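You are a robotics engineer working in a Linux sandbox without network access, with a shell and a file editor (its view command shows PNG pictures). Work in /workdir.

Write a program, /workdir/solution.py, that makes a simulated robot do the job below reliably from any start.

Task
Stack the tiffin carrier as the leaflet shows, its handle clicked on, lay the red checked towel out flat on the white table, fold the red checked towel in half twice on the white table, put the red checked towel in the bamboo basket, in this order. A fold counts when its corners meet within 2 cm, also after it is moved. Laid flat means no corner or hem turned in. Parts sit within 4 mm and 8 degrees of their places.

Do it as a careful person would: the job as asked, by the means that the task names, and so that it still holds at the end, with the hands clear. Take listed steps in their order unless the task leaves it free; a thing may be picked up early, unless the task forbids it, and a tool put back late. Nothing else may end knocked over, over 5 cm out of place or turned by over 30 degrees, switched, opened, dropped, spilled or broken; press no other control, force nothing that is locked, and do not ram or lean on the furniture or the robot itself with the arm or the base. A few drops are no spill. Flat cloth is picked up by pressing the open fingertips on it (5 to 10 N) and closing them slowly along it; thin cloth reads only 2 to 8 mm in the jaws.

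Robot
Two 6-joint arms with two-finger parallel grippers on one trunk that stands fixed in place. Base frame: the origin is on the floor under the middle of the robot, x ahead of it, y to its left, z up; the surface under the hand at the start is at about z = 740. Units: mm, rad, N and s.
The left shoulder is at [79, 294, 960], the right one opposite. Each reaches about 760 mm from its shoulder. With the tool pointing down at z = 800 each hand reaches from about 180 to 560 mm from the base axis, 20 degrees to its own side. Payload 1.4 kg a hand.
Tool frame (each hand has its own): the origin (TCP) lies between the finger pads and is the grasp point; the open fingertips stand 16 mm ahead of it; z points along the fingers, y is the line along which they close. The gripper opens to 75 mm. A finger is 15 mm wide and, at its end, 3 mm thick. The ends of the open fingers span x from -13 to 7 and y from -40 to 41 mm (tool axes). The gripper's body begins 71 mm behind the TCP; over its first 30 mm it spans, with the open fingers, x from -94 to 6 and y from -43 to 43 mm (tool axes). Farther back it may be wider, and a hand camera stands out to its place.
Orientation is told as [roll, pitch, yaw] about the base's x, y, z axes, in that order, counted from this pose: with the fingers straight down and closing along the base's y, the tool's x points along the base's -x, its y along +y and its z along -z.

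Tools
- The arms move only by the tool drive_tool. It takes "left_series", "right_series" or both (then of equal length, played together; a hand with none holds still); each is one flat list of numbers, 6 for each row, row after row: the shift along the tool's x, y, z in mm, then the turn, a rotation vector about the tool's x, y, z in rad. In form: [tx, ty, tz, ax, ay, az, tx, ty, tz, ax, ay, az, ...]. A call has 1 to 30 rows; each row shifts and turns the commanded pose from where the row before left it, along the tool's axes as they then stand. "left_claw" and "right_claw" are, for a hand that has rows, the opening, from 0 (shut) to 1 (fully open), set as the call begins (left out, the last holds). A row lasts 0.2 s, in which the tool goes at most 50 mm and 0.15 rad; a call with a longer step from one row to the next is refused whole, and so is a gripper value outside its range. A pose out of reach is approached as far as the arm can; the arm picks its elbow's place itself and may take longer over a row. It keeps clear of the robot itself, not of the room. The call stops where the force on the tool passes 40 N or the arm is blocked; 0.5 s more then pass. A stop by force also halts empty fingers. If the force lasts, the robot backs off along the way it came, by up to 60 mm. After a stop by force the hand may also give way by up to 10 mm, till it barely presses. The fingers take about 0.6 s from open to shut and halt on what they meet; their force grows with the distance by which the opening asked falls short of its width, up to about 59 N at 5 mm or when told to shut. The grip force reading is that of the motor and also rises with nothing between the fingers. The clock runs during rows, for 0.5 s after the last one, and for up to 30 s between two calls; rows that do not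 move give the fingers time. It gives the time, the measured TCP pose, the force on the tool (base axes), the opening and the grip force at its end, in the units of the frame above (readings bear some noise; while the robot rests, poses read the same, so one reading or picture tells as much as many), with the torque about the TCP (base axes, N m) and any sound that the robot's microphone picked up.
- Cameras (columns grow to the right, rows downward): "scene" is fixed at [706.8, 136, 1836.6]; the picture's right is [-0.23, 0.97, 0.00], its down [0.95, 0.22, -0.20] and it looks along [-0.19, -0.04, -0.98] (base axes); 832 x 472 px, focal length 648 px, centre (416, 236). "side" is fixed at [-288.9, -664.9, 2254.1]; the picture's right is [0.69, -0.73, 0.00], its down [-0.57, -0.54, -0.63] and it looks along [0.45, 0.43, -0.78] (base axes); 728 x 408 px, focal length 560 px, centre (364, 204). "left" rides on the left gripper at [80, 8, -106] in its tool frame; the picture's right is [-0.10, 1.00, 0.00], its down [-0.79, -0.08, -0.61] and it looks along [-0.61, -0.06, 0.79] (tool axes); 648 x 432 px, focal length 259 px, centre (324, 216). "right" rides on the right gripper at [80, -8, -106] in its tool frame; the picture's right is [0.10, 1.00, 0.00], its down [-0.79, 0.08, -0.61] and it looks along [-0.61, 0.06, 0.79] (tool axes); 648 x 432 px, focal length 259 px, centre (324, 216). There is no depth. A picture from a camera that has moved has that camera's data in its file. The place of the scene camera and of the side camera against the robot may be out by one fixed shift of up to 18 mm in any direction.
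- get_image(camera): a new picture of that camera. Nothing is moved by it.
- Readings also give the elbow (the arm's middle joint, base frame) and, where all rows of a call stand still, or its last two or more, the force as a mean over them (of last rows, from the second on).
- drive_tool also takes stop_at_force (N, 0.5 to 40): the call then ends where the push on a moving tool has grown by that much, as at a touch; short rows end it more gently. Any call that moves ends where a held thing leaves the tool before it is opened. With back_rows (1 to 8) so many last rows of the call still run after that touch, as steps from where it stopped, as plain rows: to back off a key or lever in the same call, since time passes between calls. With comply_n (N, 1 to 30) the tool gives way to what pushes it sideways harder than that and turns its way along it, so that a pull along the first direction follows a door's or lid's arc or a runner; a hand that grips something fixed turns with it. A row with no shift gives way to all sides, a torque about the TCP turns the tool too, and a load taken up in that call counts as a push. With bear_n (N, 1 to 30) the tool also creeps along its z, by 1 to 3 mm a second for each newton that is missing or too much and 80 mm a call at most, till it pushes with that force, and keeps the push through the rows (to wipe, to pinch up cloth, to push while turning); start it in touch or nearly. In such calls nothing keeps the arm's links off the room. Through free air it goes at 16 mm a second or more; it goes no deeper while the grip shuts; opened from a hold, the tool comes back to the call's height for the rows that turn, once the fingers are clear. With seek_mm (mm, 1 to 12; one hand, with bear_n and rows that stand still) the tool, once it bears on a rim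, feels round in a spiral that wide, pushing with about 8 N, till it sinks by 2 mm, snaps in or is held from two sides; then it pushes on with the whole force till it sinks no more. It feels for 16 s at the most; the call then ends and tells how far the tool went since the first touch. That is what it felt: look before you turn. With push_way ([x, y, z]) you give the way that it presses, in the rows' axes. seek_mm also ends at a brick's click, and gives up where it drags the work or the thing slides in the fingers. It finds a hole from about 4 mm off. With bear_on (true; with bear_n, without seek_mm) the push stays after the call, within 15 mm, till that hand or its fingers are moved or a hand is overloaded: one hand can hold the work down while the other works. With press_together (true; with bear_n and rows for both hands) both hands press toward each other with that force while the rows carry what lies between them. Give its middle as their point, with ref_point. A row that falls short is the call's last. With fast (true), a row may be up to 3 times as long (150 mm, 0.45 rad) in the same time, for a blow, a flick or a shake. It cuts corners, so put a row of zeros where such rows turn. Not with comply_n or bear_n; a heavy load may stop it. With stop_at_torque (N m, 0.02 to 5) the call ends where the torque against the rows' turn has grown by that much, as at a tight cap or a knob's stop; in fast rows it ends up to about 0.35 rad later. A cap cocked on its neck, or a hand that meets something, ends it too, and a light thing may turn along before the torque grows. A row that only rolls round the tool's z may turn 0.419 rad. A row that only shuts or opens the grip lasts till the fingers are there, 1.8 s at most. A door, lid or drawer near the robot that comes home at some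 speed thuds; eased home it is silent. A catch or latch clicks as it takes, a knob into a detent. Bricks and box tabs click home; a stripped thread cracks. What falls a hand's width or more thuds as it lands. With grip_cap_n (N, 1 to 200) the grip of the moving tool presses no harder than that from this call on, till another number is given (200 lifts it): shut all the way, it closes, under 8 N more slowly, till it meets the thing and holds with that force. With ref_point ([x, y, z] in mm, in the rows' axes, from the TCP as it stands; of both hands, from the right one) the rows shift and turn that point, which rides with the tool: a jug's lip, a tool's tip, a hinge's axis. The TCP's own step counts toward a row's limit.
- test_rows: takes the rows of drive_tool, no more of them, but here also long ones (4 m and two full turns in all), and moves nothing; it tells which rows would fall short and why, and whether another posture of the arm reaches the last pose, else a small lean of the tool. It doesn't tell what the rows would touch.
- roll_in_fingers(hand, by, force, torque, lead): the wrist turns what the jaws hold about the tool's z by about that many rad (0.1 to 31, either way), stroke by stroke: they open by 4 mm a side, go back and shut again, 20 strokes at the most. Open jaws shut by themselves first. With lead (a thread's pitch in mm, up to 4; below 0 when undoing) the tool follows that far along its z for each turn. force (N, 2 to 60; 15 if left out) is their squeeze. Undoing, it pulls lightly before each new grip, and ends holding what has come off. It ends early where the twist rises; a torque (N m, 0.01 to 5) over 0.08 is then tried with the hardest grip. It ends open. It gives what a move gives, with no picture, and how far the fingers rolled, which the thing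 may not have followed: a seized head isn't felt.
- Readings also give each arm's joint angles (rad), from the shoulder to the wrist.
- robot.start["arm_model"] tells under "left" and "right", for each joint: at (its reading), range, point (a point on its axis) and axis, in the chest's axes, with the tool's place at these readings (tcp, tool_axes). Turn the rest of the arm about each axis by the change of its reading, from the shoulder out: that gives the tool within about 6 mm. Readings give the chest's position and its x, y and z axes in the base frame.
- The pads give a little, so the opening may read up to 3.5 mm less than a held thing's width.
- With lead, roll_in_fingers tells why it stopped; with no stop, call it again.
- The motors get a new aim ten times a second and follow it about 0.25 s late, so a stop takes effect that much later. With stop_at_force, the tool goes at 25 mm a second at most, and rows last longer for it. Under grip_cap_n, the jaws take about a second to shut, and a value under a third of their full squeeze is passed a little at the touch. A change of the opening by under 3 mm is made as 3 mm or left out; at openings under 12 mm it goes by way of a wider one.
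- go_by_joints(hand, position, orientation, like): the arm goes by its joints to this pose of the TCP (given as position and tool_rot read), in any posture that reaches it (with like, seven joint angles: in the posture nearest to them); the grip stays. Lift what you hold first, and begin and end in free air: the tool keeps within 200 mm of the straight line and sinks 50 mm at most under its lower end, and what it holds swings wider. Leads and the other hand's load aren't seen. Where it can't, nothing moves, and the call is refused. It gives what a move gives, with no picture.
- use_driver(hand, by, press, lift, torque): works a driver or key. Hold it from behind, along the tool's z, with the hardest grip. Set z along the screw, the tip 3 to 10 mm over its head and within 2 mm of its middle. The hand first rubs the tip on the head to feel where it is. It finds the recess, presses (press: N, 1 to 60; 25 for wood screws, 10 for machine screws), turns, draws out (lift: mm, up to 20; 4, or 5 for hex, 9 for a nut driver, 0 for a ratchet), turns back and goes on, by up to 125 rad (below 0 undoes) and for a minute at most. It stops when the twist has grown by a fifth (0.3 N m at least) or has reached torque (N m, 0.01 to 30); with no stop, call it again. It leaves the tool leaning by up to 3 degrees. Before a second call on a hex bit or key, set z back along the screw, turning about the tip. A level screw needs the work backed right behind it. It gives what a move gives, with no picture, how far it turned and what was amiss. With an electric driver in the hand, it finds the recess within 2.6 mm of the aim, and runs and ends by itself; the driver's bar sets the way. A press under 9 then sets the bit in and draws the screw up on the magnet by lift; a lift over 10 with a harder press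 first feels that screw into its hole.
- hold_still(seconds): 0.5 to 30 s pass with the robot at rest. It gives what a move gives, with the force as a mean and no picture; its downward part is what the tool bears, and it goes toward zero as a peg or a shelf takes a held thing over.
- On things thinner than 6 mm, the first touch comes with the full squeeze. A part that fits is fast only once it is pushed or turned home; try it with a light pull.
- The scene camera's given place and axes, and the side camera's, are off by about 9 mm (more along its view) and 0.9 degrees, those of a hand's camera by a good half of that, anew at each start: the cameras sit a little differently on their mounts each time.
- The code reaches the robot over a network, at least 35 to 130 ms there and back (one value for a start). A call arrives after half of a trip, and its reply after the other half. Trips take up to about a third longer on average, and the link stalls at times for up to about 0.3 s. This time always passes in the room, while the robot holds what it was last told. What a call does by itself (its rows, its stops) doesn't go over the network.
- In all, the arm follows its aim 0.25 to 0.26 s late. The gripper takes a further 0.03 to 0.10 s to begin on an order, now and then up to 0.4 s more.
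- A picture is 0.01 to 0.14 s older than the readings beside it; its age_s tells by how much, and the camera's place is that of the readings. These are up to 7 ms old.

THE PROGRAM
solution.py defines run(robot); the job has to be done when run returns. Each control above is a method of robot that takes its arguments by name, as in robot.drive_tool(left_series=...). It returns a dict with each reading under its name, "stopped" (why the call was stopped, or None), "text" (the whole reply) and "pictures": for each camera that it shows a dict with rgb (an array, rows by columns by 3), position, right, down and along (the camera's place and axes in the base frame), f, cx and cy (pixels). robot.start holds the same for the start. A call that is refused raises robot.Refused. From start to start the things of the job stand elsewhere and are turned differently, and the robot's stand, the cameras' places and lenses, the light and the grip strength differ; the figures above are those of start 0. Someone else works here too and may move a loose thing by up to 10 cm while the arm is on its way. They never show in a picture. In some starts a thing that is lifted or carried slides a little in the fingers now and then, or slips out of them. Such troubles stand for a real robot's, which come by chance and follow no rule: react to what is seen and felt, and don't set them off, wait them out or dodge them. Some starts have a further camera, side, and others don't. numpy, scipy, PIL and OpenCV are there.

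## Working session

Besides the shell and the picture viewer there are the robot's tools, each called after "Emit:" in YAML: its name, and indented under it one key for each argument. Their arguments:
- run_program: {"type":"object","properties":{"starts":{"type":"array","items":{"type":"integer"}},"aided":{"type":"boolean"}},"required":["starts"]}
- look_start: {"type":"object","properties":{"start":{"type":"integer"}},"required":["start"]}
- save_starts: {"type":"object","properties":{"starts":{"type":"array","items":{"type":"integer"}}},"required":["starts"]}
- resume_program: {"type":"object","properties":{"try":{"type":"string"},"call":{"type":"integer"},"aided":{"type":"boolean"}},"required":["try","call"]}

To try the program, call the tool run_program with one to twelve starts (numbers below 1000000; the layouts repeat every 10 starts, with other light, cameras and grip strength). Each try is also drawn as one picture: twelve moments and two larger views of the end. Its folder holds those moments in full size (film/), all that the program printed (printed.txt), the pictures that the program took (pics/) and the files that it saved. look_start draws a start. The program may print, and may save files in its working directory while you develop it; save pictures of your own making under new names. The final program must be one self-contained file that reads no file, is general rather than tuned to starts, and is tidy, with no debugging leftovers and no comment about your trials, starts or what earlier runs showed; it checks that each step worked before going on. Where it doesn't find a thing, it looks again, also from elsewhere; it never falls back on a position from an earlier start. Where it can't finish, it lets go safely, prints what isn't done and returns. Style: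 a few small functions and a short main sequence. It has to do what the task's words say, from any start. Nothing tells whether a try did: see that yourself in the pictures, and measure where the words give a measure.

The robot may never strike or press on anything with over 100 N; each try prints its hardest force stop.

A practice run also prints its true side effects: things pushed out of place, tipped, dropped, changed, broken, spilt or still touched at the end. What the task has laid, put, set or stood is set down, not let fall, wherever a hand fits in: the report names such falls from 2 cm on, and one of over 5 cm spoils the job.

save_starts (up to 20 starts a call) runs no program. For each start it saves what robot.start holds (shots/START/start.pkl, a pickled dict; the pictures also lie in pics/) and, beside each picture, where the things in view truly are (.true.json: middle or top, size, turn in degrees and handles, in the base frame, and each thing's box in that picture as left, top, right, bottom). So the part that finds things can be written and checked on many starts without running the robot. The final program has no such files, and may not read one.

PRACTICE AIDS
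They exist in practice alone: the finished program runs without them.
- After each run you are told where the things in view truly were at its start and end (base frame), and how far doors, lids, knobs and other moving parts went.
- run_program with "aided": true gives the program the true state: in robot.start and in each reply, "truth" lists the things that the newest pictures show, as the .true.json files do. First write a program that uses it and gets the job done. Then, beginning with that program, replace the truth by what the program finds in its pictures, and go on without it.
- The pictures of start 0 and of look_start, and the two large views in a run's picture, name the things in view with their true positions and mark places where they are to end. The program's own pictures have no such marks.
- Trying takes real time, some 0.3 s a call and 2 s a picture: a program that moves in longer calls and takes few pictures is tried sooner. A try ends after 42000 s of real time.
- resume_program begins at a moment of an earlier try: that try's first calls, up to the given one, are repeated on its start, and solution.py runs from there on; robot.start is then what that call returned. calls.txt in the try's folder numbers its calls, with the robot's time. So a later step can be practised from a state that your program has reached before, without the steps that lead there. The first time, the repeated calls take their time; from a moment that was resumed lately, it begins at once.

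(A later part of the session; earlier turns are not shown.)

```bash
cd /workdir; cat src/40_arm.py
```

```text
# ---------------------------------------------------------------- moving

class Arm(Linkage):
    """One arm of the robot. All poses given to it and told by it are true ones."""

    def __init__(self, rig, name):
        super().__init__(name)
        self.rig = rig
        self.play = np.zeros(6)
        self.angles = self.joints(self.read_pose())
        self.mount[:3, 3] = apply(inv(self.read_pose()), rig.readings["pictures"][name]["position"])
        self.boxes = np.array([[[-40, -34, -62], [10, 34, -28]],                                    # roots of the fingers
                               [[-94, -48, -130], [10, 48, -62]],                                   # gripper body
                               [[-110, -65, -280], [20, 65, -130]],                                 # wrist
                               [[0, -14, -150], [80, 14, -105]],                                    # camera stalk
                               [[66, 8 * self.side - 17, -132], [104, 8 * self.side + 17, -92]]])   # camera

    def reading(self, what):
        return self.rig.readings[f"{self.name}_{what}"]

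    def read_pose(self):
        roll, pitch, yaw = self.reading("tool_rot")
        return shift(self.reading("position")) @ turn("z", yaw) @ turn("y", pitch) @ turn("x", roll) @ DOWN

    def follow(self):
        angles = self.joints(self.read_pose())
        self.play = np.clip(self.play - (angles - self.angles), -PLAY, PLAY)
        self.angles = angles

    @property
    def pose(self):
        return self.true_pose(self.angles + self.play, self.weight_torques(self.angles + self.faults[:6]), self.faults)

    @property
    def opening(self):
        return self.reading("opening")

    def line(self, start, end, pace=40.0, count=0):
        """Poses along the straight way; a wide turn goes round the side that the wrist allows."""
        yaw = (self.joints(end) - self.joints(start))[[0, 5]].sum()
        yaw += wrapped(bearing((end @ inv(start))[:2, :2].ravel() @ [[1, 0], [0, -1], [0, 1], [1, 0]]) - yaw)
        rest = step_between(start, turn("z", -yaw) @ end)[3:]
        way = end[:3, 3] - start[:3, 3]
        count = max(count, 1 + int(norm(way) / pace), 1 + int((abs(yaw) + norm(rest)) / 0.135))
        poses = []
        for part in np.arange(1, count + 1) / count:
            pose = turn("z", yaw * part) @ start @ step_pose(np.r_[0, 0, 0, rest * part])
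            pose[:3, 3] = start[:3, 3] + way * part
            poses.append(pose)
        return poses

    def sweep(self, start, end, pace=45.0):
        """Poses along the way on which all joints turn evenly."""
        error = self.shoulder_error(self.faults)
        first, last = (self.joints(inv(error) @ pose) for pose in (start, end))
        poses = [error @ self.links(q)[-1] for q in np.linspace(first, last, 9)]
        steps = np.array([step_between(a, b) for a, b in zip(poses, poses[1:])])
        count = 1 + int(8 * max(norm(steps[:, :3], axis=1).max() / pace, norm(steps[:, 3:], axis=1).max() / 0.135))
        return [error @ self.links(q)[-1] for q in np.linspace(first, last, count + 1)[1:]]

    def through(self, poses, pace=40.0):
        return [pose for start, end in zip(poses, poses[1:]) for pose in self.line(start, end, pace)]

    def rows(self, path):
        poses = [self.read_pose()] + [self.links(self.motor_angles(pose) - self.play)[-1] for pose in path]
        return [step_between(start, end) for start, end in zip(poses, poses[1:])]

    def clearance(self, pose, obstacles):
        """The gap between forearm and hand, fingertips aside, and the obstacles or the table."""
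        middles, halves = self.boxes.mean(1), np.diff(self.boxes, axis=1)[:, 0] / 2
        gaps = np.maximum(abs(apply(inv(pose), obstacles)[:, None] - middles) - halves, 0)
        lowest = apply(pose, middles)[:, 2] - halves @ abs(pose[2, :3])
        forearm = np.linspace(*self.links(self.joints(pose))[2:4, :3, 3], 7)
        return min(norm(gaps, axis=-1).min(), cdist(forearm, obstacles).min() - 35, lowest.min() - TABLE + 12)

    def run(self, path, claw=None, still=0, **options):
        return self.rig.drive({self: path}, claw, still, **options)

    def move(self, pose, pace=40.0, within=None, **options):
        """Go straight to a pose; with `within`, correct the soft joints' error down to that many mm."""
        self.run(self.line(self.pose, pose, pace), **options)
        if within:
            self.settle(pose, within)

    def settle(self, pose, within):
        for attempt in range(8):
            error = step_between(self.pose, pose)
            if norm(error[:3]) < within and norm(error[3:]) * 100 < within:
                return
            if attempt > 4 and norm(error[:3]) > 8:
                raise Trouble(f"the {self.name} hand is blocked")
            self.run(self.line(self.pose, self.pose @ step_pose(error * (0.9 if attempt < 2 else 0.6))))

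    def grip(self, opening, still=3, **options):
        return self.run([], opening, still, **options)

    def press(self, force, still=12):
        """Push straight down with this force."""
        self.run([], still=still, bear_n=force, push_way=(-self.pose[2, :3]).tolist())

    def look(self):
        picture = self.rig.robot.get_image(camera=self.name)["pictures"][self.name]
        return View(self, picture, self.opening, self.play)


class Rig:
    """The robot with its two arms."""

    def __init__(self, robot):
        self.robot, self.readings, self.heard = robot, robot.start, ""
        self.nearest = 186.0        # how near to the trunk an upright hand may come
        self.left, self.right = self.arms = Arm(self, "left"), Arm(self, "right")

    def other(self, arm):
        return self.arms[arm is self.left]

    def drive(self, paths, claw=None, still=0, **options):
        """Follow paths of equal length, one for each arm named; True at a touch. `claw` is an opening in mm."""
        if any(arm.leeway(pose) < -0.03 for arm, path in paths.items() for pose in path):
            raise Trouble("a move is out of reach")
        return self.play({arm: arm.rows(path) for arm, path in paths.items()}, claw, still, **options)

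    def play(self, steps, claw=None, still=0, **options):
        rows = {arm: steps[arm] + [np.zeros(6)] * still for arm in steps}
        for first in range(0, max(map(len, rows.values())), 30):
            aims = {arm: functools.reduce(np.matmul, map(step_pose, rows[arm][first:first + 30]), arm.read_pose()) for arm in rows}
            for arm in rows:
                options[f"{arm.name}_series"] = np.ravel(rows[arm][first:first + 30]).tolist()
                if claw is not None:
                    options[f"{arm.name}_claw"] = claw / 75
            self.readings = self.robot.drive_tool(**options)
            self.heard += str(self.readings.get("heard", ""))
            for arm in self.arms:
                arm.follow()
            if self.readings["stopped"] and "stop_at_force" in options:
                return True
            if self.readings["stopped"]:
                raise Trouble(self.readings["stopped"])
            if "out of reach" in self.readings["text"] and any(norm((arm.read_pose() - aim)[:3, 3]) > 45 for arm, aim in aims.items()):
                self.nearest += 7 * ("robot's body" in self.readings["text"])
                raise Trouble("a hand has not got to its place")
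        return False


def is_free(arm, path, obstacles, gap=8.0):
    return all(arm.leeway(pose) > 0.02 and arm.clearance(pose, obstacles) > gap for pose in path)


def route(arm, start, end, obstacles, load=()):
    """A way on which the hand, its fingertips and the points of its load pass above the obstacles."""
    points = np.vstack([TIP + [0, -25, 0], TIP, TIP + [0, 25, 0], *load])

    def passes(pose):
        offsets = apply(pose, points)[:, None] - obstacles
        return not ((norm(offsets[..., :2], axis=-1) < 22) & (offsets[..., 2] < 6)).any()

    def lifted(pose, height, inward):
        if height <= pose[2, 3] and not inward:
            return pose
        return arm.eased(shift(unit((arm.base - pose[:3, 3])[:2]) * inward, max(0, height - pose[2, 3])) @ pose)

    gap = min(10, arm.clearance(start, obstacles) - 1, arm.clearance(end, obstacles) - 1)
    detours = sorted(itertools.product((0, 110, 170, 215, 250, 275), (0, 40, 90, 150), (0, 40, 90, 150)), key=sum)
    for connect, (height, first, second) in itertools.product((arm.line, arm.sweep), detours):
        up, down = lifted(start, TABLE + height, first), lifted(end, TABLE + height, second)
        if is_free(arm, (up, down), obstacles, gap):
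            fine, path = (arm.line(start, up, pace) * (up is not start) + connect(up, down, pace)
                          + arm.line(down, end, pace) * (down is not end) for pace in (15, 30 if len(load) else 45))
            if is_free(arm, fine, obstacles, gap) and all(map(passes, fine[1:-2])):
                return path
    return None


def travel(arm, pose, obstacles, claw=None, within=None):
    path = route(arm, arm.pose, pose, obstacles, apply(inv(arm.hold), arm.held.body) if arm.held else ())
    if path is None:
        raise Trouble(f"the {arm.name} hand finds no free way")
    arm.run(path, claw)
    if within:
        arm.settle(pose, within)


def rise(arm, height):
    """Go straight up to a height over the table, or as far as the arm reaches."""
    poses = (arm.eased(raised(arm.pose, lift)) for lift in np.arange(20, TABLE + height + 20 - arm.pose[2, 3], 20))
    arm.run(arm.through([arm.pose, *itertools.takewhile(lambda pose: arm.leeway(pose) > 0.03, poses)]))
```

```bash
cd /workdir; cat src/80_towel.py src/90_main.py
```

```text
# ---------------------------------------------------------------- laying the towel flat

TRUE_CORNER = 0.5       # the least quality of a corner that is trusted


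def find_towel(scene):
    """Search the free part of the table with the right hand's camera."""
    park(scene, scene.rig.left)
    for depth, aside in ((170, -60), (170, -300), (330, -150), (20, -150), (300, 120)):
        try:
            return see_towel(scene, scene.rig.right, scene.spot(depth, aside))
        except Trouble:
            continue
    raise Trouble("the towel is not in sight")


def trail(scene, arm):
    """Let the towel hang from one hand and lay it out behind the hand; its lowest corner comes to lie in the open."""
    way = ((0, 420), (150, 420), (-250, 25), (-330, 12)) if arm is scene.rig.right else ((0, 420), (-170, 400), (110, 15))
    stations = [{arm: carrying(arm, scene.spot(140, aside), height, -0.4 * arm.side)} for aside, height in way]
    carry(scene, [lifted(scene, 400 if fingertips(arm)[1] > scene.frame[1, 3] - 150 else 200), *stations[:2]], still=2)
    carry(scene, stations[2:])


def spread(scene, yaw):
    """Lift the towel with both hands, part them until it holds them back, and lay it on the table."""
    def part(by):
        carry(scene, [{arm: shift(0, arm.side * by / 2, 0) @ arm.pose for arm in scene.rig.arms}], pace=8)
        return by

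    carry(scene, [lifted(scene, 100), abreast(scene, max(span(scene), 215), yaw, 150, 350)], still=2)
    asked = span(scene)
    while asked < min(span(scene) + 35, 480):
        asked += part(24)
    taut = max(span(scene) - 10, 210)
    note('span', taut)
    part(taut - asked)
    station = functools.partial(abreast, scene, taut, yaw, slant=np.interp(taut, (320, 360), (0, 0.22)))
    lay_over_edge(scene, station, min(345, 690 - taut), np.clip(taut + 50, 315, 335), 10)


def can_take(scene, arm, spot, other, along_hem=True):
    """Whether a hand can pinch at a spot while the other hand is at another place."""
    reaches = np.linspace(arm.base[:2], spot.place, 30), np.linspace(scene.rig.other(arm).base[:2], other, 30)
    return cdist(*reaches).min() > 215 and pinching(scene, arm, spot, other - spot.place if along_hem else None, PINCH + 5) is not None


def first_holds(outline):
    """Where to begin with a crumpled towel: on the hems that leave a true corner, as far as they lie straight, or at any corner."""
    for corner in outline.corners():
        index = outline.index(corner.place)
        for steps in (55, -55, 45, -45, 35, -35) if corner.quality > TRUE_CORNER else ():
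            leg = outline.stretch(*sorted((index, index + steps + 14 * np.sign(steps))))
            normal = left_of(unit(leg[-1] - leg[0]))
            if np.ptp(leg @ normal) < 9:
                yield Spot(outline.stretch(index + steps, index + steps + 1)[0], normal[None], 0.0)
        yield corner


def corners_near(scene, arm, place):
    corners = see_towel(scene, arm, place, looks=1).corners()
    if not corners:
        raise Trouble("no corner of the towel is in sight")
    return corners


def unfold(scene, outline):
    """Find two neighbouring corners of the crumpled towel and spread it by them.

    Held anywhere, the towel hangs with a corner lowest, and held by its hem, with a far one. Held by that hem
    and that corner, it hangs with a neighbour of that corner lowest.
    """
    left, right = scene.rig.arms
    untried = (spot for spot in first_holds(outline) if all(norm(spot.place - place) > 8 for place in scene.holds))
    spot = next((spot for spot in untried if pinching(scene, right, spot, width=PINCH + 5) is not None), None)
    if spot is None:
        scene.holds.clear()
        raise Trouble("the towel is out of reach")
    scene.holds.append(spot.place)
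    for _ in range(3):
        pinch(scene, right, spot)
        trail(scene, right)
        held = fingertips(right)
        spot = max(corners_near(scene, left, scene.spot(140, 20)), key=lambda spot: norm(spot.place - held))
        if norm(spot.place - held) > 290 and can_take(scene, left, spot, held, along_hem=False):
            break
        let_lie(scene, [right])
        park(scene, left)
    else:
        return
    pinch(scene, left, spot)
    spread(scene, 0.9)
    let_lie(scene, [right])
    held = fingertips(left)
    spot = min(corners_near(scene, right, scene.spot(100, -70)), key=lambda spot: spot.place[0] - 30 * spot.quality)
    if 235 < norm(spot.place - held) < 370 and can_take(scene, right, spot, held):
        pinch(scene, right, spot, held - spot.place)
        spread(scene, 1.1)
    let_lie(scene, scene.holding)


def hem_ends(scene, outline):
    """The best two ends of a long straight hem that the hands can take, the left one first; None if there are none."""
    pairs = []
    for start, end in itertools.permutations(outline.corners(), 2):
        first, last = outline.index(start.place), outline.index(end.place)
        hem, way = outline.stretch(first, first + (last - first) % len(outline.points) + 1), end.place - start.place
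        if max(start.quality, end.quality) > TRUE_CORNER and 245 < norm(way) < 380 and abs((hem - start.place) @ left_of(unit(way))).max() < 28:
            pairs.append((start.quality + end.quality - 0.3 * unit(way)[1], (start, end) if way[1] < 0 else (end, start)))
    return next((pair for _, pair in sorted(pairs, key=lambda item: -item[0])
                 if all(can_take(scene, arm, spot, other.place) for arm, spot, other in zip(scene.rig.arms, pair, pair[::-1]))), None)


def take_hem(scene, ends):
    pinch(scene, scene.rig.right, ends[1], ends[0].place - ends[1].place)
    pinch(scene, scene.rig.left, ends[0], ends[1].place - ends[0].place)


def smooth_out(scene, box):
    """Take the last creases out of the open towel.

    It is lifted by its near hem, set down far out and drawn in until that hem hangs over the table's edge. Then it
    is slid back onto the table by its far corners.
    """
    arms = scene.rig.arms
    take_hem(scene, box.corners[:2])
    station, hang = functools.partial(abreast, scene, span(scene), 1.4), span(scene) - 22
    carry(scene, [lifted(scene, 80), station(150, hang + 40), station(350, hang + 25)], still=2)
    carry(scene, [station(270, hang - 45), station(90, 110), station(max(scene.overhang() + 16, -30), 30)], pace=18)
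    let_lie(scene, arms)
    starts = [spot.place + 16 * spot.normals.sum(0) for spot in closer_corners(scene, find_towel(scene).box().corners[2:])]
    apart = norm(starts[0] - starts[1]) + 6
    drag(scene, starts, [scene.spot(apart + 34, aside) for aside in (140, 140 - apart)])


def closer_corners(scene, corners):
    """Corners that lie left and right in turn, each as the hand on its side sees it from nearby."""
    for arm, spot in zip(itertools.cycle(scene.rig.arms), corners):
        park(scene, scene.rig.other(arm))
        yield look_closer(scene, arm, spot)


def is_square(box, within):
    note('box', box.middle, box.sizes, box.stray, [spot.quality for spot in box.corners])
    return box.sizes.min() > 240 and np.ptp(box.sizes) < within and box.stray < within


def lies_open(box):
    """Whether the towel is roughly square, with the whole of its near hem in the open."""
    left, right = box.corners[:2]
    return is_square(box, 70) and min(left.quality, right.quality) > (0.2 if norm(left.place - right.place) > 315 else TRUE_CORNER)


def lies_flat(scene):
    """Whether the towel is a clean square with its four corners in the open; each is ironed and looked at from nearby."""
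    scene.towel = box = find_towel(scene).box()
    keep_state(scene)  # DEBUG
    if not is_square(box, 14):
        return False
    for arm, indices in zip(scene.rig.arms, ((0, 2), (1, 3))):
        park(scene, scene.rig.other(arm))
        for index in indices:
            iron(scene, arm, look_closer(scene, arm, box.corners[index]))
            box.corners[index] = look_closer(scene, arm, box.corners[index])
            if box.corners[index].quality == 0:
                return False
    return True


def lay_flat(scene):
    """Work on the towel until it lies flat before the robot."""
    outline = find_towel(scene)
    for _ in range(8):
        unfold(scene, outline)
        outline = find_towel(scene)
        for _ in range(4):
            ends = hem_ends(scene, outline)
            if ends is None:
                break
            take_hem(scene, ends)
            spread(scene, 1.3)
            let_lie(scene, scene.rig.arms)
            outline = find_towel(scene)
            if lies_open(outline.box()):
                smooth_out(scene, outline.box())
                if lies_flat(scene):
                    return
                outline = find_towel(scene)
    raise Trouble("the towel does not lie flat")


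# ---------------------------------------------------------------- folding the towel

FOUR_LAYERS = 2.85      # the least that the jaws read with four layers of cloth in them
RIDGE_LEAN = 0.35       # how far a hand leans along the ridge that it holds, to reach the middle of the table
RIDGE_SLOPE = 0.25      # how steeply a ridge rises toward the end at which it was begun
HANG = 188.0            # how high the towel is held to hang free in quarters
GRIP_ASIDE = 8.0        # how far from its middle, toward the loose corners, the last crease is held


def corners_meet(scene, arm, place, stripes, height):
    """Whether the folded towel is a clean rectangle of so many stripes, with its top lying smooth and square."""
    outline = see_towel(scene, arm, place, height=height)
    scene.towel = box = outline.box()
    note('FOLD', box.middle, box.sizes, height, box.stray, box.sizes.min() > 100 and [100 * x for x in outline.checks(box)])
    keep_state(scene)  # DEBUG
    if not (abs(box.sizes - STRIPE * np.array(stripes) - [2.5, -0.5]).max() < 7.5 and box.stray < 25):
        return False
    regularity, skews = outline.checks(box)
    return regularity > 0.68 and abs(skews - [0.01, 0.005]).max() < 0.036


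def fold_once(scene):
    """Lift the towel by the middles of its side hems, so that it hangs in half, and lay it down."""
    left, right = scene.rig.arms
    flat = scene.towel
    for arm, corners in ((right, flat.corners[1::2]), (left, flat.corners[::2])):
        near, far = (look_closer(scene, arm, spot).place for spot in corners)
        note('hem', near, far, norm(far - near), flat.sizes[0])
        inward = -arm.side * left_of(unit(far - near))
        pinch(scene, arm, Spot((near + far) / 2 - 1.5 * unit(far - near), inward[None], 0.0), inward)
    station = functools.partial(abreast, scene, span(scene), 1.3)
    carry(scene, [lifted(scene, 60), station(170, flat.sizes[0] / 2 + 23)])
    lay_over_edge(scene, station, flat.sizes[0] / 2 + 23, flat.sizes[0] / 2 + 13, 8)
    let_lie(scene, scene.rig.arms)
    park(scene, left)
    if not corners_meet(scene, right, scene.spot(115, 0), (8, 16), 4):
        raise Trouble("the corners of the first fold do not meet")


def raise_ridge(scene, arm, strip):
    """Raise a ridge across the middle of the strip, and hold it at its own middle.

    Only next to the crease does the lower layer come up too, so the ridge is begun there.
    """
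    def at(ahead, height):
        return touching(strip.middle + [ahead, 0.5] @ strip.axes, height + level(scene, arm), bearing(strip.axes[0]), RIDGE_LEAN)

    places = np.linspace(strip.sizes[0] / 2 - 16, 0, 4)
    gather(scene, arm, at(places[0], 5), 62, 9.5, thickness=2.6)
    for here, there, height in zip(places, places[1:], (14, 14, 18)):
        arm.move(at(here, 36), pace=10)
        for deeper in (0, 4):
            arm.grip(26, 1)
            arm.move(at(there, height - deeper), pace=10, within=2.5)
            arm.grip(0, 1)
            note('walk', arm.opening, arm.look().n)
            if arm.opening > FOUR_LAYERS:
                break
        else:
            raise Trouble("the fingers do not catch both layers of the towel")


def by_crease(scene, place, height, along):
    """A station of the left hand with its fingers in line with a crease, or as nearly so as its wrist turns."""
    arm = scene.rig.left
    return dangling(scene, arm, 0.0, place, height, min(bearing(along), bearing(place + [0, 60] - arm.base[:2]) + 1.88))


def find_crease(scene, near, side):
    """The place on the folded towel's last crease by which it is to be held, and the towel's axes."""
    arm = scene.rig.left
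    packet = see_towel(scene, arm, near, distance=400, height=10).box()
    place = packet.middle + [packet.sizes[0] / 2, -GRIP_ASIDE] @ packet.axes
    travel(arm, by_crease(scene, place - 13 * packet.axes[0], 75, side * packet.axes[1])[arm], scene.around(arm), claw=0)
    outline = Outline([arm.look()], scene.edge, 10)
    ahead, aside = packet.axes @ (outline.points[~outline.cut_off] - place).T
    crease = ahead[(abs(ahead) < 35) & (abs(aside) < 50)]
    if not len(crease):
        raise Trouble("the towel is not where it was")
    note('crease', np.median(crease), len(crease), np.ptp(crease))
    return place + np.median(crease) * packet.axes[0], packet.axes


def lift_by_crease(scene, near, side):
    """Lift the folded towel with the left hand, whose wrist stands to the left or right (side 1 or -1).

    The fingers catch both faces of the raised crease; a press on the towel would drag its top layer along.
    """
    arm = scene.rig.left
    for inside, height in ((13, 10.8), (13, 9.5), (11, 8), (10, 6), (12, 4)):
        crease, axes = find_crease(scene, near, side)
        place, along = crease - inside * axes[0], side * axes[1]
        straddle(scene, arm, by_crease(scene, place, height + level(scene, arm), along)[arm], 46)
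        arm.look()  # DEBUG
        arm.grip(20, 1)
        arm.grip(0, 1)
        note('took', arm.opening, arm.look().n)
        if arm.opening > FOUR_LAYERS - 0.2:
            way = (-15, 70), (-55, 135), (-90, HANG + 12)
            carry(scene, [by_crease(scene, place + ahead * axes[0], lift, along) for ahead, lift in way], pace=15)
            arm.look()  # DEBUG
            return
        let_lie(scene, [arm])
    raise Trouble("the fingers do not catch the folded towel")


def lay_quarters(scene, arm, lean, depth, aside):
    """Lay down the towel that hangs in quarters from one hand, with its crease at a depth. Gives where its middle lies."""
    def station(at_depth, height):
        return dangling(scene, arm, lean, scene.spot(at_depth, aside), height, -arm.side * np.pi / 2)

    lay_over_edge(scene, station, HANG, depth, 10)
    let_lie(scene, [arm])
    note('LANDED')
    return scene.spot(depth - 55, aside)


def fold_again(scene):
    """Lift the strip by a ridge across its middle, so that it hangs in half, and lay it down between the two arms.

    Hung once more from the new crease, its layers settle evenly.
    """
    (left, right), strip, lean = scene.rig.arms, scene.towel, RIDGE_LEAN - RIDGE_SLOPE
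    raise_ridge(scene, right, strip)
    carry(scene, [dangling(scene, right, lean, strip.middle, HANG, bearing(strip.axes[0]))], pace=15, still=1)
    right.look()  # DEBUG
    place = lay_quarters(scene, right, lean, 132, min(50 - scene.spot(0, 0)[1], 140))
    park(scene, right)
    for _ in range(2):
        lift_by_crease(scene, place, -1)
        place = lay_quarters(scene, left, 0.0, 146, 135)
        iron(scene, left, see_towel(scene, left, place, height=8).box().corners[1], thickness=8)
        if corners_meet(scene, left, place, (8, 8), 8):
            return
    raise Trouble("the corners of the second fold do not meet")


# ---------------------------------------------------------------- the basket

BASKET_SIZE, BASKET_HEIGHT = 225.0, 35.0


def basket_in(scene, view, near, within):
    """The basket's pose, or None: a square of tan with the bare table around it."""
    points = grid(np.arange(100, 860, 2.0), np.arange(150, 900, 2.0), TABLE + BASKET_HEIGHT)
    on_table = apply(inv(scene.edge), points)[..., 0] > 80
    possible = on_table & (norm(points[..., :2] - near, axis=-1) < within)
    colours = np.log(view.sample(view.rgb, points) + 0.05)
    seen = colours[on_table & view.sees(points)]
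    red, green, blue = np.moveaxis(colours - np.median(seen[seen[:, 2] > np.percentile(seen[:, 2], 60)], 0), -1, 0)
    towel = cv2.dilate((view.sample(redness(view), points) > 0.25).astype(np.uint8), disk(25))
    tan = np.where((green - blue > 0.16) & (red > green), 1, -1) * view.sees(points) * (towel == 0)
    x, y = 2.0 * np.mgrid[-90:91, -90:91]
    found = []
    for yaw in np.arange(-np.pi / 4, np.pi / 4, 0.02):
        beyond = np.maximum(abs(x * np.cos(yaw) + y * np.sin(yaw)), abs(y * np.cos(yaw) - x * np.sin(yaw))) - BASKET_SIZE / 2
        border = -np.sign(beyond) * (abs(beyond) < 12)
        _, score, _, (column, row) = cv2.minMaxLoc(cv2.filter2D(tan.astype(np.float32), -1, border / abs(border).sum()) * possible)
        found.append((score, standing(points[row, column], yaw)))
    score, pose = max(found, key=lambda item: item[0])
    note('basket', score, pose)
    return pose if score > 0.3 else None


def find_basket(scene):
    for place in ((450, 550), (330, 650), (600, 450)):
        basket = basket_in(scene, look_at(scene, scene.rig.left, np.array(place), 420), place, 350)
        if basket is not None:
            return basket
    raise Trouble("the basket is not in sight")


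def way_in(scene, basket):
    """Stations that lower the hanging towel before the table and draw it into the basket; edge and rim comb it straight."""
    before = max(-100, scene.rig.nearest - scene.edge[0, 3]) - scene.depth(basket[:2, 3])
    way = (before, 200), (before, 100), (-110, 85), (-20, 85), (30, 50), (72, 14)
    return [by_crease(scene, apply(basket, [ahead, -GRIP_ASIDE, 0])[:2], height, basket[:2, 1]) for ahead, height in way]


def put_in_basket(scene):
    """Carry the folded towel past the near side of the carrier, and lay it in the basket with the same side up."""
    arm, basket = scene.rig.left, find_basket(scene)
    lift_by_crease(scene, scene.towel.middle, 1)
    near = max(scene.spot(-60, 0)[0], scene.rig.nearest)
    places = [np.array([near, scene.frame[1, 3] + aside]) for aside in (-90, 60)]
    carry(scene, [by_crease(scene, place, 200, (0, 1)) for place in places] + way_in(scene, basket)[:1], still=1)
    seen = basket_in(scene, arm.look(), basket[:2, 3], 115)
    if seen is not None and norm((seen - basket)[:2, 3]) > 25:
        basket = seen
    stations = way_in(scene, basket)
    carry(scene, stations[:1], pace=20, still=2)
    carry(scene, stations[1:], pace=19)
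    arm.look()  # DEBUG
    let_lie(scene, [arm])
    if not corners_meet(scene, arm, basket[:2, 3], (8, 8), 12):
        raise Trouble("the towel's corners have come apart")
    if abs(apply(inv(find_basket(scene)), np.r_[scene.towel.middle, TABLE])).max() > (BASKET_SIZE - scene.towel.sizes.min()) / 2:
        raise Trouble("the towel does not lie in the basket")


def fetch_back(scene):
    """If the towel has come to the basket in disorder, bring it back to the free part of the table."""
    if scene.towel is None or scene.towel.middle[1] < scene.frame[1, 3]:
        return
    arm, basket = scene.rig.left, find_basket(scene)
    packet = see_towel(scene, arm, basket[:2, 3], height=12).box()
    inside = np.clip(apply(inv(basket), np.r_[packet.middle, TABLE]) + [40, 25, 0], -45, 45)
    place = apply(basket, inside)[:2]
    gather(scene, arm, carrying(arm, place, 12 + level(scene, arm), bearing(place - arm.base[:2])), 60, 9.5)
    carry(scene, [{arm: carrying(arm, place, 380)}])
    scene.towel = None
    near = scene.spot(0, 0)[0]
    carry(scene, [{arm: carrying(arm, np.array([near, y]), 420)} for y in (place[1], scene.frame[1, 3], scene.frame[1, 3] - 150)])
    put_towel_down(scene)

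# ---------------------------------------------------------------- the job

def let_go(scene, arm):
    """Put back what the hand holds, open it and lift it clear."""
    part = arm.held
    try:
        if part and arm.opening > 0.8 and (arm.pose @ inv(arm.hold))[2, 3] > part.pose[2, 3] + 5:
            if in_frame(scene, arm.pose @ inv(arm.hold)):
                lift_off_rods(arm)
            travel(arm, raised(part.pose, 60) @ arm.hold, scene.obstacles(part))
            set_down(arm, part.pose)
    except Trouble:
        lowest = apply(arm.pose @ inv(arm.hold), part.body)[:, 2].min()
        arm.move(raised(arm.pose, TABLE - lowest), pace=10, stop_at_force=16)
    if arm.held or arm.opening < 10:
        release(arm, np.zeros(3))
    rise(arm, 240)


def put_towel_down(scene):
    """Open the hands that hold the towel; if it hangs from them, the last one lays it on the table first."""
    holding = [arm for arm in scene.rig.arms if arm in scene.holding and arm.opening > 0.4]
    last = holding[-1:] if any(arm.pose[2, 3] > TABLE + 60 for arm in holding) else []
    if scene.holding and span(scene) < 300:
        scene.rig.right.move(scene.rig.right.eased(shift(0, span(scene) - 300, 10) @ scene.rig.right.pose), pace=15)
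    for arm in set(scene.holding) - set(last):
        let_lie(scene, [arm])
        park(scene, arm)
    for arm in last:
        try:
            trail(scene, arm)
        except Trouble:
            travel(arm, carrying(arm, scene.spot(250, 0), 40), scene.around(arm))
        let_lie(scene, [arm])


def persist(scene, steps, tries):
    """Do some steps in their order; after a mishap, let go and begin them again."""
    for remaining in reversed(range(tries)):
        try:
            for step in steps:
                note('STEP', step.__name__)
                step(scene)
                scene.done.add(step)
            return
        except (Trouble, scene.rig.robot.Refused) as trouble:
            note('TROUBLE', trouble, [f.name for f in _tb.extract_tb(trouble.__traceback__)][1:])
            scene.done -= set(steps)
            for clear_up in [put_towel_down] * 2 + [functools.partial(let_go, arm=arm) for arm in scene.rig.arms]:
                with contextlib.suppress(Trouble, scene.rig.robot.Refused):
                    clear_up(scene)
            scene.holding = []
            if not remaining:
                raise


JOB = {stack_carrier: "stacking the tiffin carrier", lay_flat: "laying the towel flat", fold_once: "the first fold",
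       fold_again: "the second fold", put_in_basket: "putting the towel in the basket"}


def run(robot):
    scene = Scene(Rig(robot))
    try:
        persist(scene, [survey, stack_carrier], tries=8)
        keep_state(scene)  # DEBUG
        persist(scene, [fetch_back, lay_flat, fold_once, fold_again, put_in_basket], tries=16)
        for arm in scene.rig.arms:
            park(scene, arm)
    except (Trouble, robot.Refused) as trouble:
        print(f"Stopped: {trouble}. Not done:", ", ".join(name for step, name in JOB.items() if step not in scene.done))
```

```bash
cd /workdir; cat src/70_cloth.py
```

```text
# ---------------------------------------------------------------- seeing the towel

CELL = 1.5      # the size of a cell in maps of the table
STRIPE = 20.9   # the width of the stripes that make the towel's checks

# A place on the towel's outline, the inward normals of the one or two hems there, and how surely it is a flat corner.
Spot = collections.namedtuple("Spot", "place normals quality")

# A rectangle with its axes (ahead, to the left), how far the outline strays from it, and the outline's
# corners: near left, near right, far left, far right.
Box = collections.namedtuple("Box", "middle axes sizes stray corners")


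def heading(angle):
    return np.array([np.cos(angle), np.sin(angle)])


def left_of(vector):
    return vector @ np.array([[0, 1], [-1, 0]])


def redness(view):
    """How red each pixel is; wood and bamboo do not count."""
    red, green, blue = np.moveaxis(np.log(cv2.GaussianBlur(view.rgb, (0, 0), 0.9) + 0.05), -1, 0)
    return red - green - 1.5 * np.maximum(green - blue - 0.1, 0)


def table_map(views, layer, points):
    """A layer of several pictures laid out over the table, each cell from the nearest camera that sees it."""
    weights = np.array([view.sees(points) / norm(points - view.eye, axis=-1) for view in views])
    values = np.array([view.sample(layer(view), points) for view in views])
    seen = weights.max(0) > 0
    return np.take_along_axis(values, weights.argmax(0)[None], 0)[0] * seen, seen


class Outline:
    """The towel's outline on the table as some views show it; its points run anticlockwise, 2 mm apart."""

    def __init__(self, views, edge, height=2.0):
        self.origin = np.array([180.0, np.clip(views[0].eye[1], -100, 300) - 500])
        cells = grid(np.arange(0, 620, CELL), np.arange(0, 1000, CELL), TABLE + height) + np.r_[self.origin, 0]
        red, seen = table_map(views, redness, cells)
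        self.red = cv2.morphologyEx(np.maximum(red, 0), cv2.MORPH_TOPHAT, disk(35))
        over_floor = apply(inv(edge), cells)[..., 0] < 3
        _, labels = cv2.connectedComponents((self.red > np.where(over_floor, 0.11, 0.05)).astype(np.uint8))
        mask = np.isin(labels, labels[cv2.erode(self.red, disk(5)) > 0.14]).astype(np.uint8)
        contours = cv2.findContours(cv2.morphologyEx(mask, cv2.MORPH_CLOSE, disk(31)), cv2.RETR_EXTERNAL, cv2.CHAIN_APPROX_NONE)[0]
        if max(map(cv2.contourArea, contours), default=0) < 1000:
            raise Trouble("the towel is not in sight")
        points = gaussian_filter1d(max(contours, key=cv2.contourArea)[:, 0, ::-1] * CELL + self.origin, 1, axis=0, mode="wrap")
        lengths = np.cumsum(norm(points - np.roll(points, 1, 0), axis=1))
        self.points = points[np.searchsorted(lengths, np.arange(0, lengths[-1], 2))]
        self.cut_off = self.at(cv2.erode(seen.astype(np.float32), disk(25)), self.points) < 0.5

    def at(self, layer, places):
        return map_coordinates(layer, np.moveaxis((places - self.origin) / CELL, -1, 0), order=1)

    def stretch(self, first, last):
        return self.points[np.arange(first, last) % len(self.points)]

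    def corner(self, index):
        """The corner that the outline makes at a point. A true one is square, has a red hem on both legs, and checks in line with them."""
        legs = self.stretch(index - 22, index - 2), self.stretch(index + 3, index + 23)
        normals = np.array([left_of(unit(leg[10:].mean(0) - leg[:10].mean(0))) for leg in legs])
        inward = bearing(normals.sum(0))
        square = np.array([heading(inward - np.pi / 4), heading(inward + np.pi / 4)])
        if abs(normals[0] @ normals[1]) > 0.4:
            return Spot(self.points[index], square, 0.0)
        place = np.linalg.solve(normals, [leg.mean(0) @ normal + 1 for leg, normal in zip(legs, normals)])
        hem = min(np.percentile(np.max([self.at(self.red, leg + d * normal) for d in (0, 1.5, 3)], 0), 15) for leg, normal in zip(legs, normals))
        checks = np.sqrt(self.at(self.red, place + grid(np.arange(4, 46, 2), np.arange(4, 46, 2), 0)[..., :2] @ inv(normals).T) + 0.1)
        stray = checks - checks.mean(0) - checks.mean(1)[:, None] + checks.mean()
        return Spot(place, square, min(hem / 0.05, 1) * max(1 - 2 * stray.var() / checks.var(), 0.05))

    def corners(self):
        """All sharp places of the outline, the best first."""
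        before, after = (unit(np.roll(self.points, by, 0) - self.points) for by in (18, -18))
        sharpness = np.where((left_of(after) * before).sum(1) > 0, (before * after).sum(1), -1)
        peaks = (sharpness == maximum_filter1d(sharpness, 31, mode="wrap")) & (sharpness > -0.6) & ~self.cut_off
        return sorted(map(self.corner, np.flatnonzero(peaks)), key=lambda spot: -spot.quality)

    def index(self, place):
        return norm(self.points - place, axis=1).argmin()

    def box(self):
        """The rectangle that the outline runs along."""
        ways = bearing((np.roll(self.points, -8, 0) - np.roll(self.points, 8, 0)).T)
        yaw = np.angle(np.exp(4j * ways).sum()) / 4
        axes = np.array([heading(yaw), left_of(heading(yaw))])
        local, sides = self.points @ axes.T, np.round((ways - yaw) / (np.pi / 2)) % 4
        low, high = np.array([[np.median(local[sides == side, axis]) for axis, side in enumerate(pair)] for pair in ((3, 0), (1, 2))])
        middle, sizes = (low + high) / 2, high - low
        corners = [self.corner((local @ way).argmax()) for way in ((-1, 1), (-1, -1), (1, 1), (1, -1))]
        return Box(middle @ axes, axes, sizes, abs((abs(local - middle) - sizes / 2).max(1)).max(), corners)

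    def checks(self, box):
        """How regular the checks in a box are at their worst, and how far each set of stripes is turned against the box."""
        def covariance(a, b):
            return (cv2.blur(a * b, (21, 21)) - cv2.blur(a, (21, 21)) * cv2.blur(b, (21, 21)))[10:-10, 10:-10]

        local = grid(*(np.arange(-half, half, 2) for half in box.sizes / 2 - [15, 8]), 0)[..., :2]
        red = np.sqrt(self.at(self.red, box.middle + local @ box.axes) + 0.1)
        pattern, skews = 0, []
        for axis in (0, 1):
            options = list(itertools.product(np.arange(-0.15, 0.151, 0.01), STRIPE * np.arange(0.95, 1.051, 0.0125)))
            waves = np.exp(1j * np.pi * local @ np.transpose([heading(axis * np.pi / 2 + skew) / width for skew, width in options]))
            strengths = np.tensordot(red - red.mean(), waves.conj())
            best = abs(strengths).argmax()
            pattern += np.tanh(4 * np.cos(np.angle(waves[..., best] * strengths[best])))
            skews.append(options[best][0])
        regularity = covariance(red, pattern) / np.sqrt(covariance(red, red) * covariance(pattern, pattern) + 1e-9)
        return regularity.min(), np.array(skews)


def look_at(scene, arm, place, distance=340):
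    """A view from above that has a place in the middle of what the fingers leave free."""
    sight = shift(-arm.mount[:3, 3] - distance * np.array([-0.27, 0, 0.96]))
    poses = [arm.leaning(np.r_[place, TABLE], lean) @ sight for lean in np.arange(-0.25, 0.9, 0.05)]
    travel(arm, next(filter(arm.comfortable, poses), poses[-1]), scene.around(arm), claw=0)
    return arm.look()


def see_towel(scene, arm, place, looks=6, distance=340, height=2.0):
    """Look down at a place, and then wherever the towel goes on beyond what has been seen."""
    views = []
    for _ in range(looks):
        views.append(look_at(scene, arm, place, distance))
        outline = Outline(views, scene.edge, height)
        unseen = outline.points[outline.cut_off]
        if not len(unseen):
            break
        place = unseen[norm(unseen - unseen.mean(0), axis=1).argmin()]
    note('towel' if distance > 300 else 'close', ','.join(str(view.n) for view in views), *[(spot.place, spot.quality) for spot in outline.corners()])
    return outline


# ---------------------------------------------------------------- handling cloth

PINCH = 46.0        # how far apart the fingertips are put on the cloth


def fingertips(arm):
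    return apply(arm.pose, TIP)[:2]


def touching(place, height, yaw, lean, roll=0.0):
    """The pose with the fingertips at a height over the table, closing across the direction `yaw`."""
    return standing(place, yaw, TABLE + height) @ turn("x", roll) @ turn("y", -lean) @ DOWN @ shift(-TIP)


def pinching(scene, arm, spot, ridge=None, width=PINCH):
    """The best pose with both open fingertips on the cloth at a spot, or None. The camera looks along the ridge that they will raise."""
    away = bearing(spot.place - arm.base[:2])
    others = [other.spine(other.pose) for other in scene.holding if other is not arm]
    obstacles = scene.around(arm) if others else scene.obstacles()
    wanted = wrapped(bearing(left_of(spot.normals.sum(0))) + arm.side, np.pi) - arm.side if ridge is None else bearing(ridge)
    options = itertools.product(np.arange(-2.4, 2.41, 0.1), np.arange(0, 0.81, 0.08))
    for off, lean in sorted(options, key=lambda option: abs(option[0]) + option[1] / 3):
        across = left_of(heading(wanted + off))
        place = spot.place + ((width - 6) / 4 + width / 2 * np.maximum(abs(spot.normals @ across), 0.3)) @ spot.normals
        pose = touching(place, 3, wanted + off, lean)
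        if (abs(wanted + off - away) < 2 and scene.depth(place) > width / 2 * abs(across[0]) + 4
                and arm.comfortable(pose) and arm.clearance(pose, obstacles) > 12
                and all(cdist(arm.spine(pose), other).min() > 152 for other in others)):
            return pose
    return None


def look_closer(scene, arm, spot):
    """The spot as the hand's own camera sees it from nearby."""
    outline = see_towel(scene, arm, spot.place + 15 * spot.normals.sum(0), looks=1, distance=240)
    for corner in outline.corners():
        if len(spot.normals) == 2 and corner.quality > 0.3 and norm(corner.place - spot.place) < 40:
            return corner
    place = outline.points[outline.index(spot.place - 20 * spot.normals.sum(0) * (len(spot.normals) - 1))]
    if norm(place - spot.place) > 45:
        raise Trouble("the towel is not where it was")
    return Spot(place, spot.normals, 0.0)


def straddle(scene, arm, pose, width):
    """Come down to a pose with the fingers open, to take hold of the cloth between them."""
    travel(arm, arm.eased(raised(pose, 47)), scene.around(arm), claw=width)
    arm.move(raised(pose, 11), pace=20, within=4)
    arm.move(pose, pace=5, within=2)
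    scene.holding.append(arm)


def gather(scene, arm, pose, width, force=7.5, thickness=0.0):
    """Press the open fingertips on the cloth just under a pose and close them along it.

    If they catch less than `thickness`, they stroke the cloth flat again and close from farther apart.
    """
    straddle(scene, arm, pose, width)
    step = arm.winding(arm.angles, force / 4)
    arm.rig.play({arm: [step] * 4})
    scene.touches[arm].append(apply(arm.pose, TIP)[2] - TABLE)
    arm.look()  # DEBUG
    arm.grip(0, 3 if thickness else 1)
    if arm.opening < thickness:
        note('walk', arm.opening, arm.look().n)
        arm.grip(width + 10, 1)
        arm.look()  # DEBUG
        arm.grip(0, 1)
    arm.rig.play({arm: [-step] * 4})
    note('gather', arm.name, pose, width, arm.opening, arm.look().n)


def level(scene, arm):
    """How much higher than it sees it a hand has felt the table to be."""
    return np.clip(np.percentile(scene.touches[arm][-4:], 40) - 0.5, -4, 6) if len(scene.touches[arm]) > 1 else 0.0


def pinch(scene, arm, spot, ridge=None):
    """Take hold of the towel at a spot of its outline."""
    for width in PINCH + np.array([0, 5, 11, 18]):
        spot = look_closer(scene, arm, spot)
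        pose = pinching(scene, arm, spot, ridge, width)
        if pose is None:
            raise Trouble(f"the towel is out of the {arm.name} hand's reach")
        gather(scene, arm, raised(pose, level(scene, arm)), width)
        if arm.opening > 0.6:
            return
        let_lie(scene, [arm])
    raise Trouble("the fingers do not catch the towel")


def carrying(arm, place, height, yaw=0.0):
    """A pose with the fingertips at a height over a place."""
    return arm.easy(np.r_[place, TABLE + height], np.clip(yaw - bearing(place - arm.base[:2]), -1.8, 1.8)) @ shift(-TIP)


def dangling(scene, arm, lean, place, height, yaw):
    """A station at which a held ridge stays level: the hand leans as it did when it gripped, and only rolls about the ridge."""
    for roll in sorted(np.arange(-0.9, 0.91, 0.06), key=abs):
        pose = touching(place, height, yaw, lean, roll)
        if place[0] + 90 * roll >= scene.rig.nearest and arm.comfortable(pose) and arm.clearance(pose, scene.obstacles()) > 12:
            return {arm: pose}
    raise Trouble(f"a place is out of the {arm.name} hand's reach")


def lifted(scene, height):
    return {arm: carrying(arm, fingertips(arm), height, arm.angles[[0, 5]].sum()) for arm in scene.holding}


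def span(scene):
    return norm(np.subtract(*map(fingertips, scene.rig.arms)))


def abreast(scene, apart, yaw, depth, height, slant=0.0):
    """Both hands side by side at a depth on the table; the left one stays back by the part `slant` of that depth."""
    back = slant * max(depth, 0)
    across = np.sqrt(apart ** 2 - back ** 2)
    aside = min(across / 2, 140)
    places = scene.spot(depth - back, aside), scene.spot(depth, aside - across)
    yaw = min(yaw, np.interp(apart, (230, 268, 280), (0.45, 0.9, 1.4)))     # turned farther, the wrists would meet
    return {arm: carrying(arm, place, height, -arm.side * yaw) for arm, place in zip(scene.rig.arms, places)}


def carry(scene, stations, pace=25.0, still=0):
    """Lead the hands that hold the towel, in step, through stations that each give a pose for every hand."""
    paths = {arm: [arm.pose] for arm in stations[0]}
    for station in stations:
        count = max(len(arm.line(paths[arm][-1], pose, pace)) for arm, pose in station.items())
        for arm, pose in station.items():
            paths[arm] += [arm.eased(step, 0.62) for step in arm.line(paths[arm][-1], pose, pace, count)]
    for arm, path in paths.items():
        if not is_free(arm, path[1:], scene.obstacles(), 2):
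            raise Trouble(f"the {arm.name} hand finds no free way")
    scene.rig.drive({arm: path[1:] for arm, path in paths.items()}, still=still)
    if any(arm.opening < 0.4 for arm in scene.holding):
        raise Trouble("the towel has slipped out")


def lay_over_edge(scene, station, hang, depth, height):
    """Lower the hanging towel before the table's near edge and draw it onto the table; the edge combs it straight.

    `station` gives the hands' poses for a depth on the table and a height.
    """
    before = scene.overhang()
    carry(scene, [station(before, hang)], still=4)
    way = (before, hang * (0.4 if len(scene.holding) == 1 else 0.5)), (0.2 * depth, 0.3 * hang), (depth - 55, height + 14), (depth, height)
    carry(scene, [station(*place) for place in way], pace=12 + hang / 40)


def let_lie(scene, arms):
    """Open the hands and lift them well clear of the cloth."""
    scene.rig.drive({arm: [] for arm in arms}, 20, 1)
    scene.holding = [arm for arm in scene.holding if arm not in arms]
    paths = {arm: [arm.pose] for arm in arms}
    for arm, path in paths.items():
        for _ in range(2):
            path += arm.line(path[-1], arm.eased(raised(path[-1], 55 * (path[-1][2, 3] < TABLE + 150))), count=3)
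    scene.rig.drive({arm: path[1:] for arm, path in paths.items()})


def drag(scene, starts, ends):
    """Press the shut fingers of both hands on the cloth and slide it along the table."""
    def station(places, height):
        return {arm: carrying(arm, place, height, -1.3 * arm.side) for arm, place in zip(scene.rig.arms, places)}

    for arm in scene.rig.arms:
        travel(arm, station(starts, 50)[arm], scene.around(arm), claw=0)
        arm.move(station(starts, 8)[arm], pace=15, within=3)
    carry(scene, [station(starts, -7), station(ends, -7)], pace=10)
    carry(scene, [station(ends, 60)], pace=15)


def iron(scene, arm, corner, thickness=0.0):
    """Flatten a corner's tip if it stands up: the shut fingers pass outward just over the cloth, and press on the tip."""
    def at(inside, height):
        return carrying(arm, corner.place + inside * corner.normals.sum(0), height + thickness + level(scene, arm), -1.3 * arm.side)

    travel(arm, at(36, 45), scene.around(arm), claw=0)
    for inside, height in ((26, 9), (15, 7), (4, 6)):
        arm.move(at(inside, height), pace=12, within=2)
        arm.look()  # DEBUG
    arm.move(at(4, -8), pace=7)
    arm.look()  # DEBUG
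    arm.move(at(0, 60), pace=20)
```

```bash
cd /workdir; grep -n "class Scene" -A62 src/60_tiffin.py; cat dev/build.sh; cat dev/debug.py; ls -t dev/x*.py | head -5; grep -l test_rows dev/*.py
```

```text
3:class Scene:
4-    """What is known of the things on the table."""
5-
6-    def __init__(self, rig):
7-        self.rig = rig
8-        self.sightings, self.fingertips = [], []
9-        self.loose = [Tier(name, FRAME_FLOOR + level * TIER_PITCH) for level, name in enumerate(TIERS)]
10-        self.loose += [Lid("lid", FRAME_FLOOR + 3 * TIER_PITCH), Handle("handle", ROD_HEIGHT + 8.5)]
11-        self.mounted, self.frame, self.edge = [], None, None
12-        self.towel, self.holding = None, []         # the towel's box as last seen, and the arms that hold it
13-        self.holds = collections.deque(maxlen=2)    # where the crumpled towel was last taken
14-        self.touches = {arm: [] for arm in rig.arms}    # the heights at which each hand has met the cloth
15-        self.done = set()
16-
17-    @property
18-    def stacked(self):
19-        return min(len(self.mounted), len(TIERS))
20-
21-    def obstacles(self, without=None):
22-        points = [apply(part.pose, part.body) for part in self.loose + self.mounted if part is not without and part.pose is not None]
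23-        points.append(apply(self.frame, [(x, 0, z) for x in (-ROD_OFFSET, ROD_OFFSET) for z in np.linspace(0, ROD_HEIGHT, 13)]))
24-        return np.vstack(points)
25-
26-    def around(self, arm):
27-        """The obstacles for an arm, with the other hand among them."""
28-        other = self.rig.other(arm)
29-        hand = [point for box in other.boxes for point in itertools.product(*np.linspace(*box, 3).T)]
30-        return np.vstack([self.obstacles(), apply(other.pose, hand + [TIP])])
31-
32-    def spot(self, depth, aside):
33-        """A place in the free part of the table, from the near edge and from the middle of that part."""
34-        return apply(self.edge, [depth, np.clip(self.frame[1, 3] - 335, -140, -30) + aside, 0])[:2]
35-
36-    def overhang(self):
37-        """The depth, before the table's edge, at which the towel hangs free; from one hand it hangs wider."""
38-        wanted, by_rolling = (-100, 32) if len(self.holding) == 1 else (-60, 0)
39-        return max(wanted, self.rig.nearest - by_rolling - self.edge[0, 3])
40-
41-    def depth(self, place):
42-        return apply(inv(self.edge), np.r_[place, TABLE])[0]
43-
44-    def rims(self, view):
45-        """The rims of the loose tiers in a view, as the calibration takes them."""
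46-        view.tiers = find_tiers(view)
47-        return [((part.name, self.round), TABLE + RIM_HEIGHT, view.tiers[part.name]) for part in self.loose if part.name in view.tiers]
48-
49-    @property
50-    def round(self):
51-        return len(self.fingertips)
52-
53-    def free_places(self, part):
54-        places = apply(self.edge, grid(np.arange(100, 221, 30), np.arange(-60, 141, 40), 0).reshape(-1, 3))[:, :2]
55-        room = norm(places[:, None] - self.obstacles(part)[:, :2], axis=-1).min(1)
56-        order = (norm(places - [420, 80], axis=1) - 2 * np.minimum(room, 170)).argsort()
57-        return places[order][room[order] > 80][:3]
58-
59-
60-# Postures to look from: x, y, lean, spin and roll.
61-LOOKOUTS = {"right": ((400, -190, 0, 0, 0), (400, -110, 0, 1.0, -0.3), (430, -90, 0, -1.2, 0.3),
62-                      (300, -130, 0, 0.5, 0.3), (480, -120, 0.35, 0.2, 0)),
63-            "left": ((360, 300, 0, 0, 0), (420, 330, 0, -1.2, 0.3), (400, 120, 0, -0.6, 0), (500, 130, 0.4, 0, 0),
64-                     (410, 160, 0, 1.7, -0.35), (300, 130, 0, 0.4, -0.3), (420, 140, 0, 0.4, 0.2))}
65-
#!/bin/bash
# build.sh [extra dev files placed before debug.py]
cd /workdir; cat src/*.py "$@" dev/debug.py > solution.py; python3 -m py_compile solution.py; rm -rf __pycache__


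# ==== development only ====
import pickle as _pk, time as _time, traceback as _tb, os as _os, re as _re
np.set_printoptions(precision=1, suppress=True, linewidth=200)
def _fmt(x):
    if isinstance(x, np.ndarray) and x.shape == (4, 4):
        R = x[:3, :3] if x[2, 2] > 0 else x[:3, :3] @ DOWN[:3, :3]
        return '<%.1f %.1f %.1f | y%.1f p%.1f r%.1f>' % (*x[:3, 3], *Rotation.from_matrix(R).as_euler('ZYX', degrees=True))
    if isinstance(x, (float, np.floating)): return '%.2f' % x
    if isinstance(x, np.ndarray): return str(np.round(x, 1).tolist()).replace(' ', '')
    if isinstance(x, (list, tuple)): return '(' + ' '.join(map(_fmt, x)) + ')'
    return str(x)
def note(*a):
    with open('log.txt', 'a') as f: print(*map(_fmt, a), file=f)
_T0, CAP = _time.time(), 6000
class _Spy:
    def __init__(s, robot):
        s.r = robot; s.start = robot.start; s.Refused = robot.Refused; s.n = 0; s.seen = {}; s.truth = {}; s.tell(robot.start)
    def tell(s, r):
        for t in r.get('truth', []):
            s.truth[t['name']] = t
            if not _re.search('tier|tiffin|towel|basket', t['name']): continue
            d = (t.get('centre'), t.get('yaw'), t.get('tilt')) if 'own_corners' not in t else (np.array(t['own_corners']).astype(int).tolist(), t['lies_open'], t['top_z'])
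            if d[0] and s.seen.get(t['name']) != d: s.seen[t['name']] = d; note('      TRUE', t['name'], str(d).replace('.0', '').replace(' ', ''))
    def get_image(s, **k):
        r = s.r.get_image(**k); s.n += 1; s.last = r; s.tell(r); return r
    def drive_tool(s, **k):
        if _time.time() - _T0 > CAP: raise TimeoutError('time cap')
        r = s.r.drive_tool(**k); s.n += 1
        for h in ('left', 'right'):
            if h + '_series' in k:
                _rig.readings = r; a = getattr(_rig, h); a.follow()
                note('   .', s.n, h[0], 't%.0f' % r['clock'], 'n%d' % (len(k[h + '_series']) // 6), a.pose @ shift(TIP), 'F', np.array(r[h + '_contact_force']), 'op', r[h + '_opening'], *[f'{a}={b}' for a, b in k.items() if 'series' not in a and 'claw' not in a])
        extra = {a: b for a, b in r.items() if b and not _re.match(r'(left|right)_|chest|clock|text|pictures|truth|stops so far|.*joints allow', a)}
        if extra: note('   !!', s.n, str(extra)[:330], 'out of reach' in r['text'])
        s.tell(r); return r
    def __getattr__(s, a):
        s.n += 1; return getattr(s.r, a)
_init = Rig.__init__
def _init2(self, robot):
    global _rig
    _rig = self; _init(self, robot)
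Rig.__init__ = _init2
_look = Arm.look
def _look2(self):
    v = _look(self); r = self.rig.robot; v.n = r.n; _os.makedirs('v', exist_ok=True)
    P = dict(r.last['pictures'][self.name]); P['rgb'] = cv2.imencode('.png', P['rgb'])[1]
    _pk.dump((self.name, P, self.opening, self.play, self.faults, dict(r.truth, mount=self.mount)), open('v/%03d.pkl' % r.n, 'wb')); note('   look', r.n, self.name); return v
Arm.look = _look2
_cal = calibrate
def calibrate(arms, *a):
    t = _time.time(); _cal(arms, *a)
    for arm in arms: note('   cal', arm.name, np.degrees(arm.faults[:6]), arm.faults[10:13], arm.faults[16:19], '%.1fs' % (_time.time() - t), ''.join(str(len(d)) for v, d in a[0] if v.arm is arm))
_run = run
def run(robot):
    t = _time.time()
    try: _run(_Spy(robot))
    except Exception: note(_tb.format_exc()); print(_tb.format_exc()[-60:])
    note('real', _time.time() - t)
def keep_state(scene):
    r = scene.rig.robot; note('STATE', r.n)
    _pk.dump(dict(faults=[a.faults for a in scene.rig.arms], mounts=[a.mount for a in scene.rig.arms], frame=scene.frame, edge=scene.edge, n=r.n, truth=r.truth, pos=scene.rig.readings['left_position'], rpos=scene.rig.readings['right_position'], box=None if scene.towel is None else (*scene.towel[:4], [tuple(s) for s in scene.towel.corners])), open('state%d.pkl' % r.n, 'wb'))
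dev/x25.py
dev/x28.py
dev/x27.py
dev/x26.py
dev/x23.py
```

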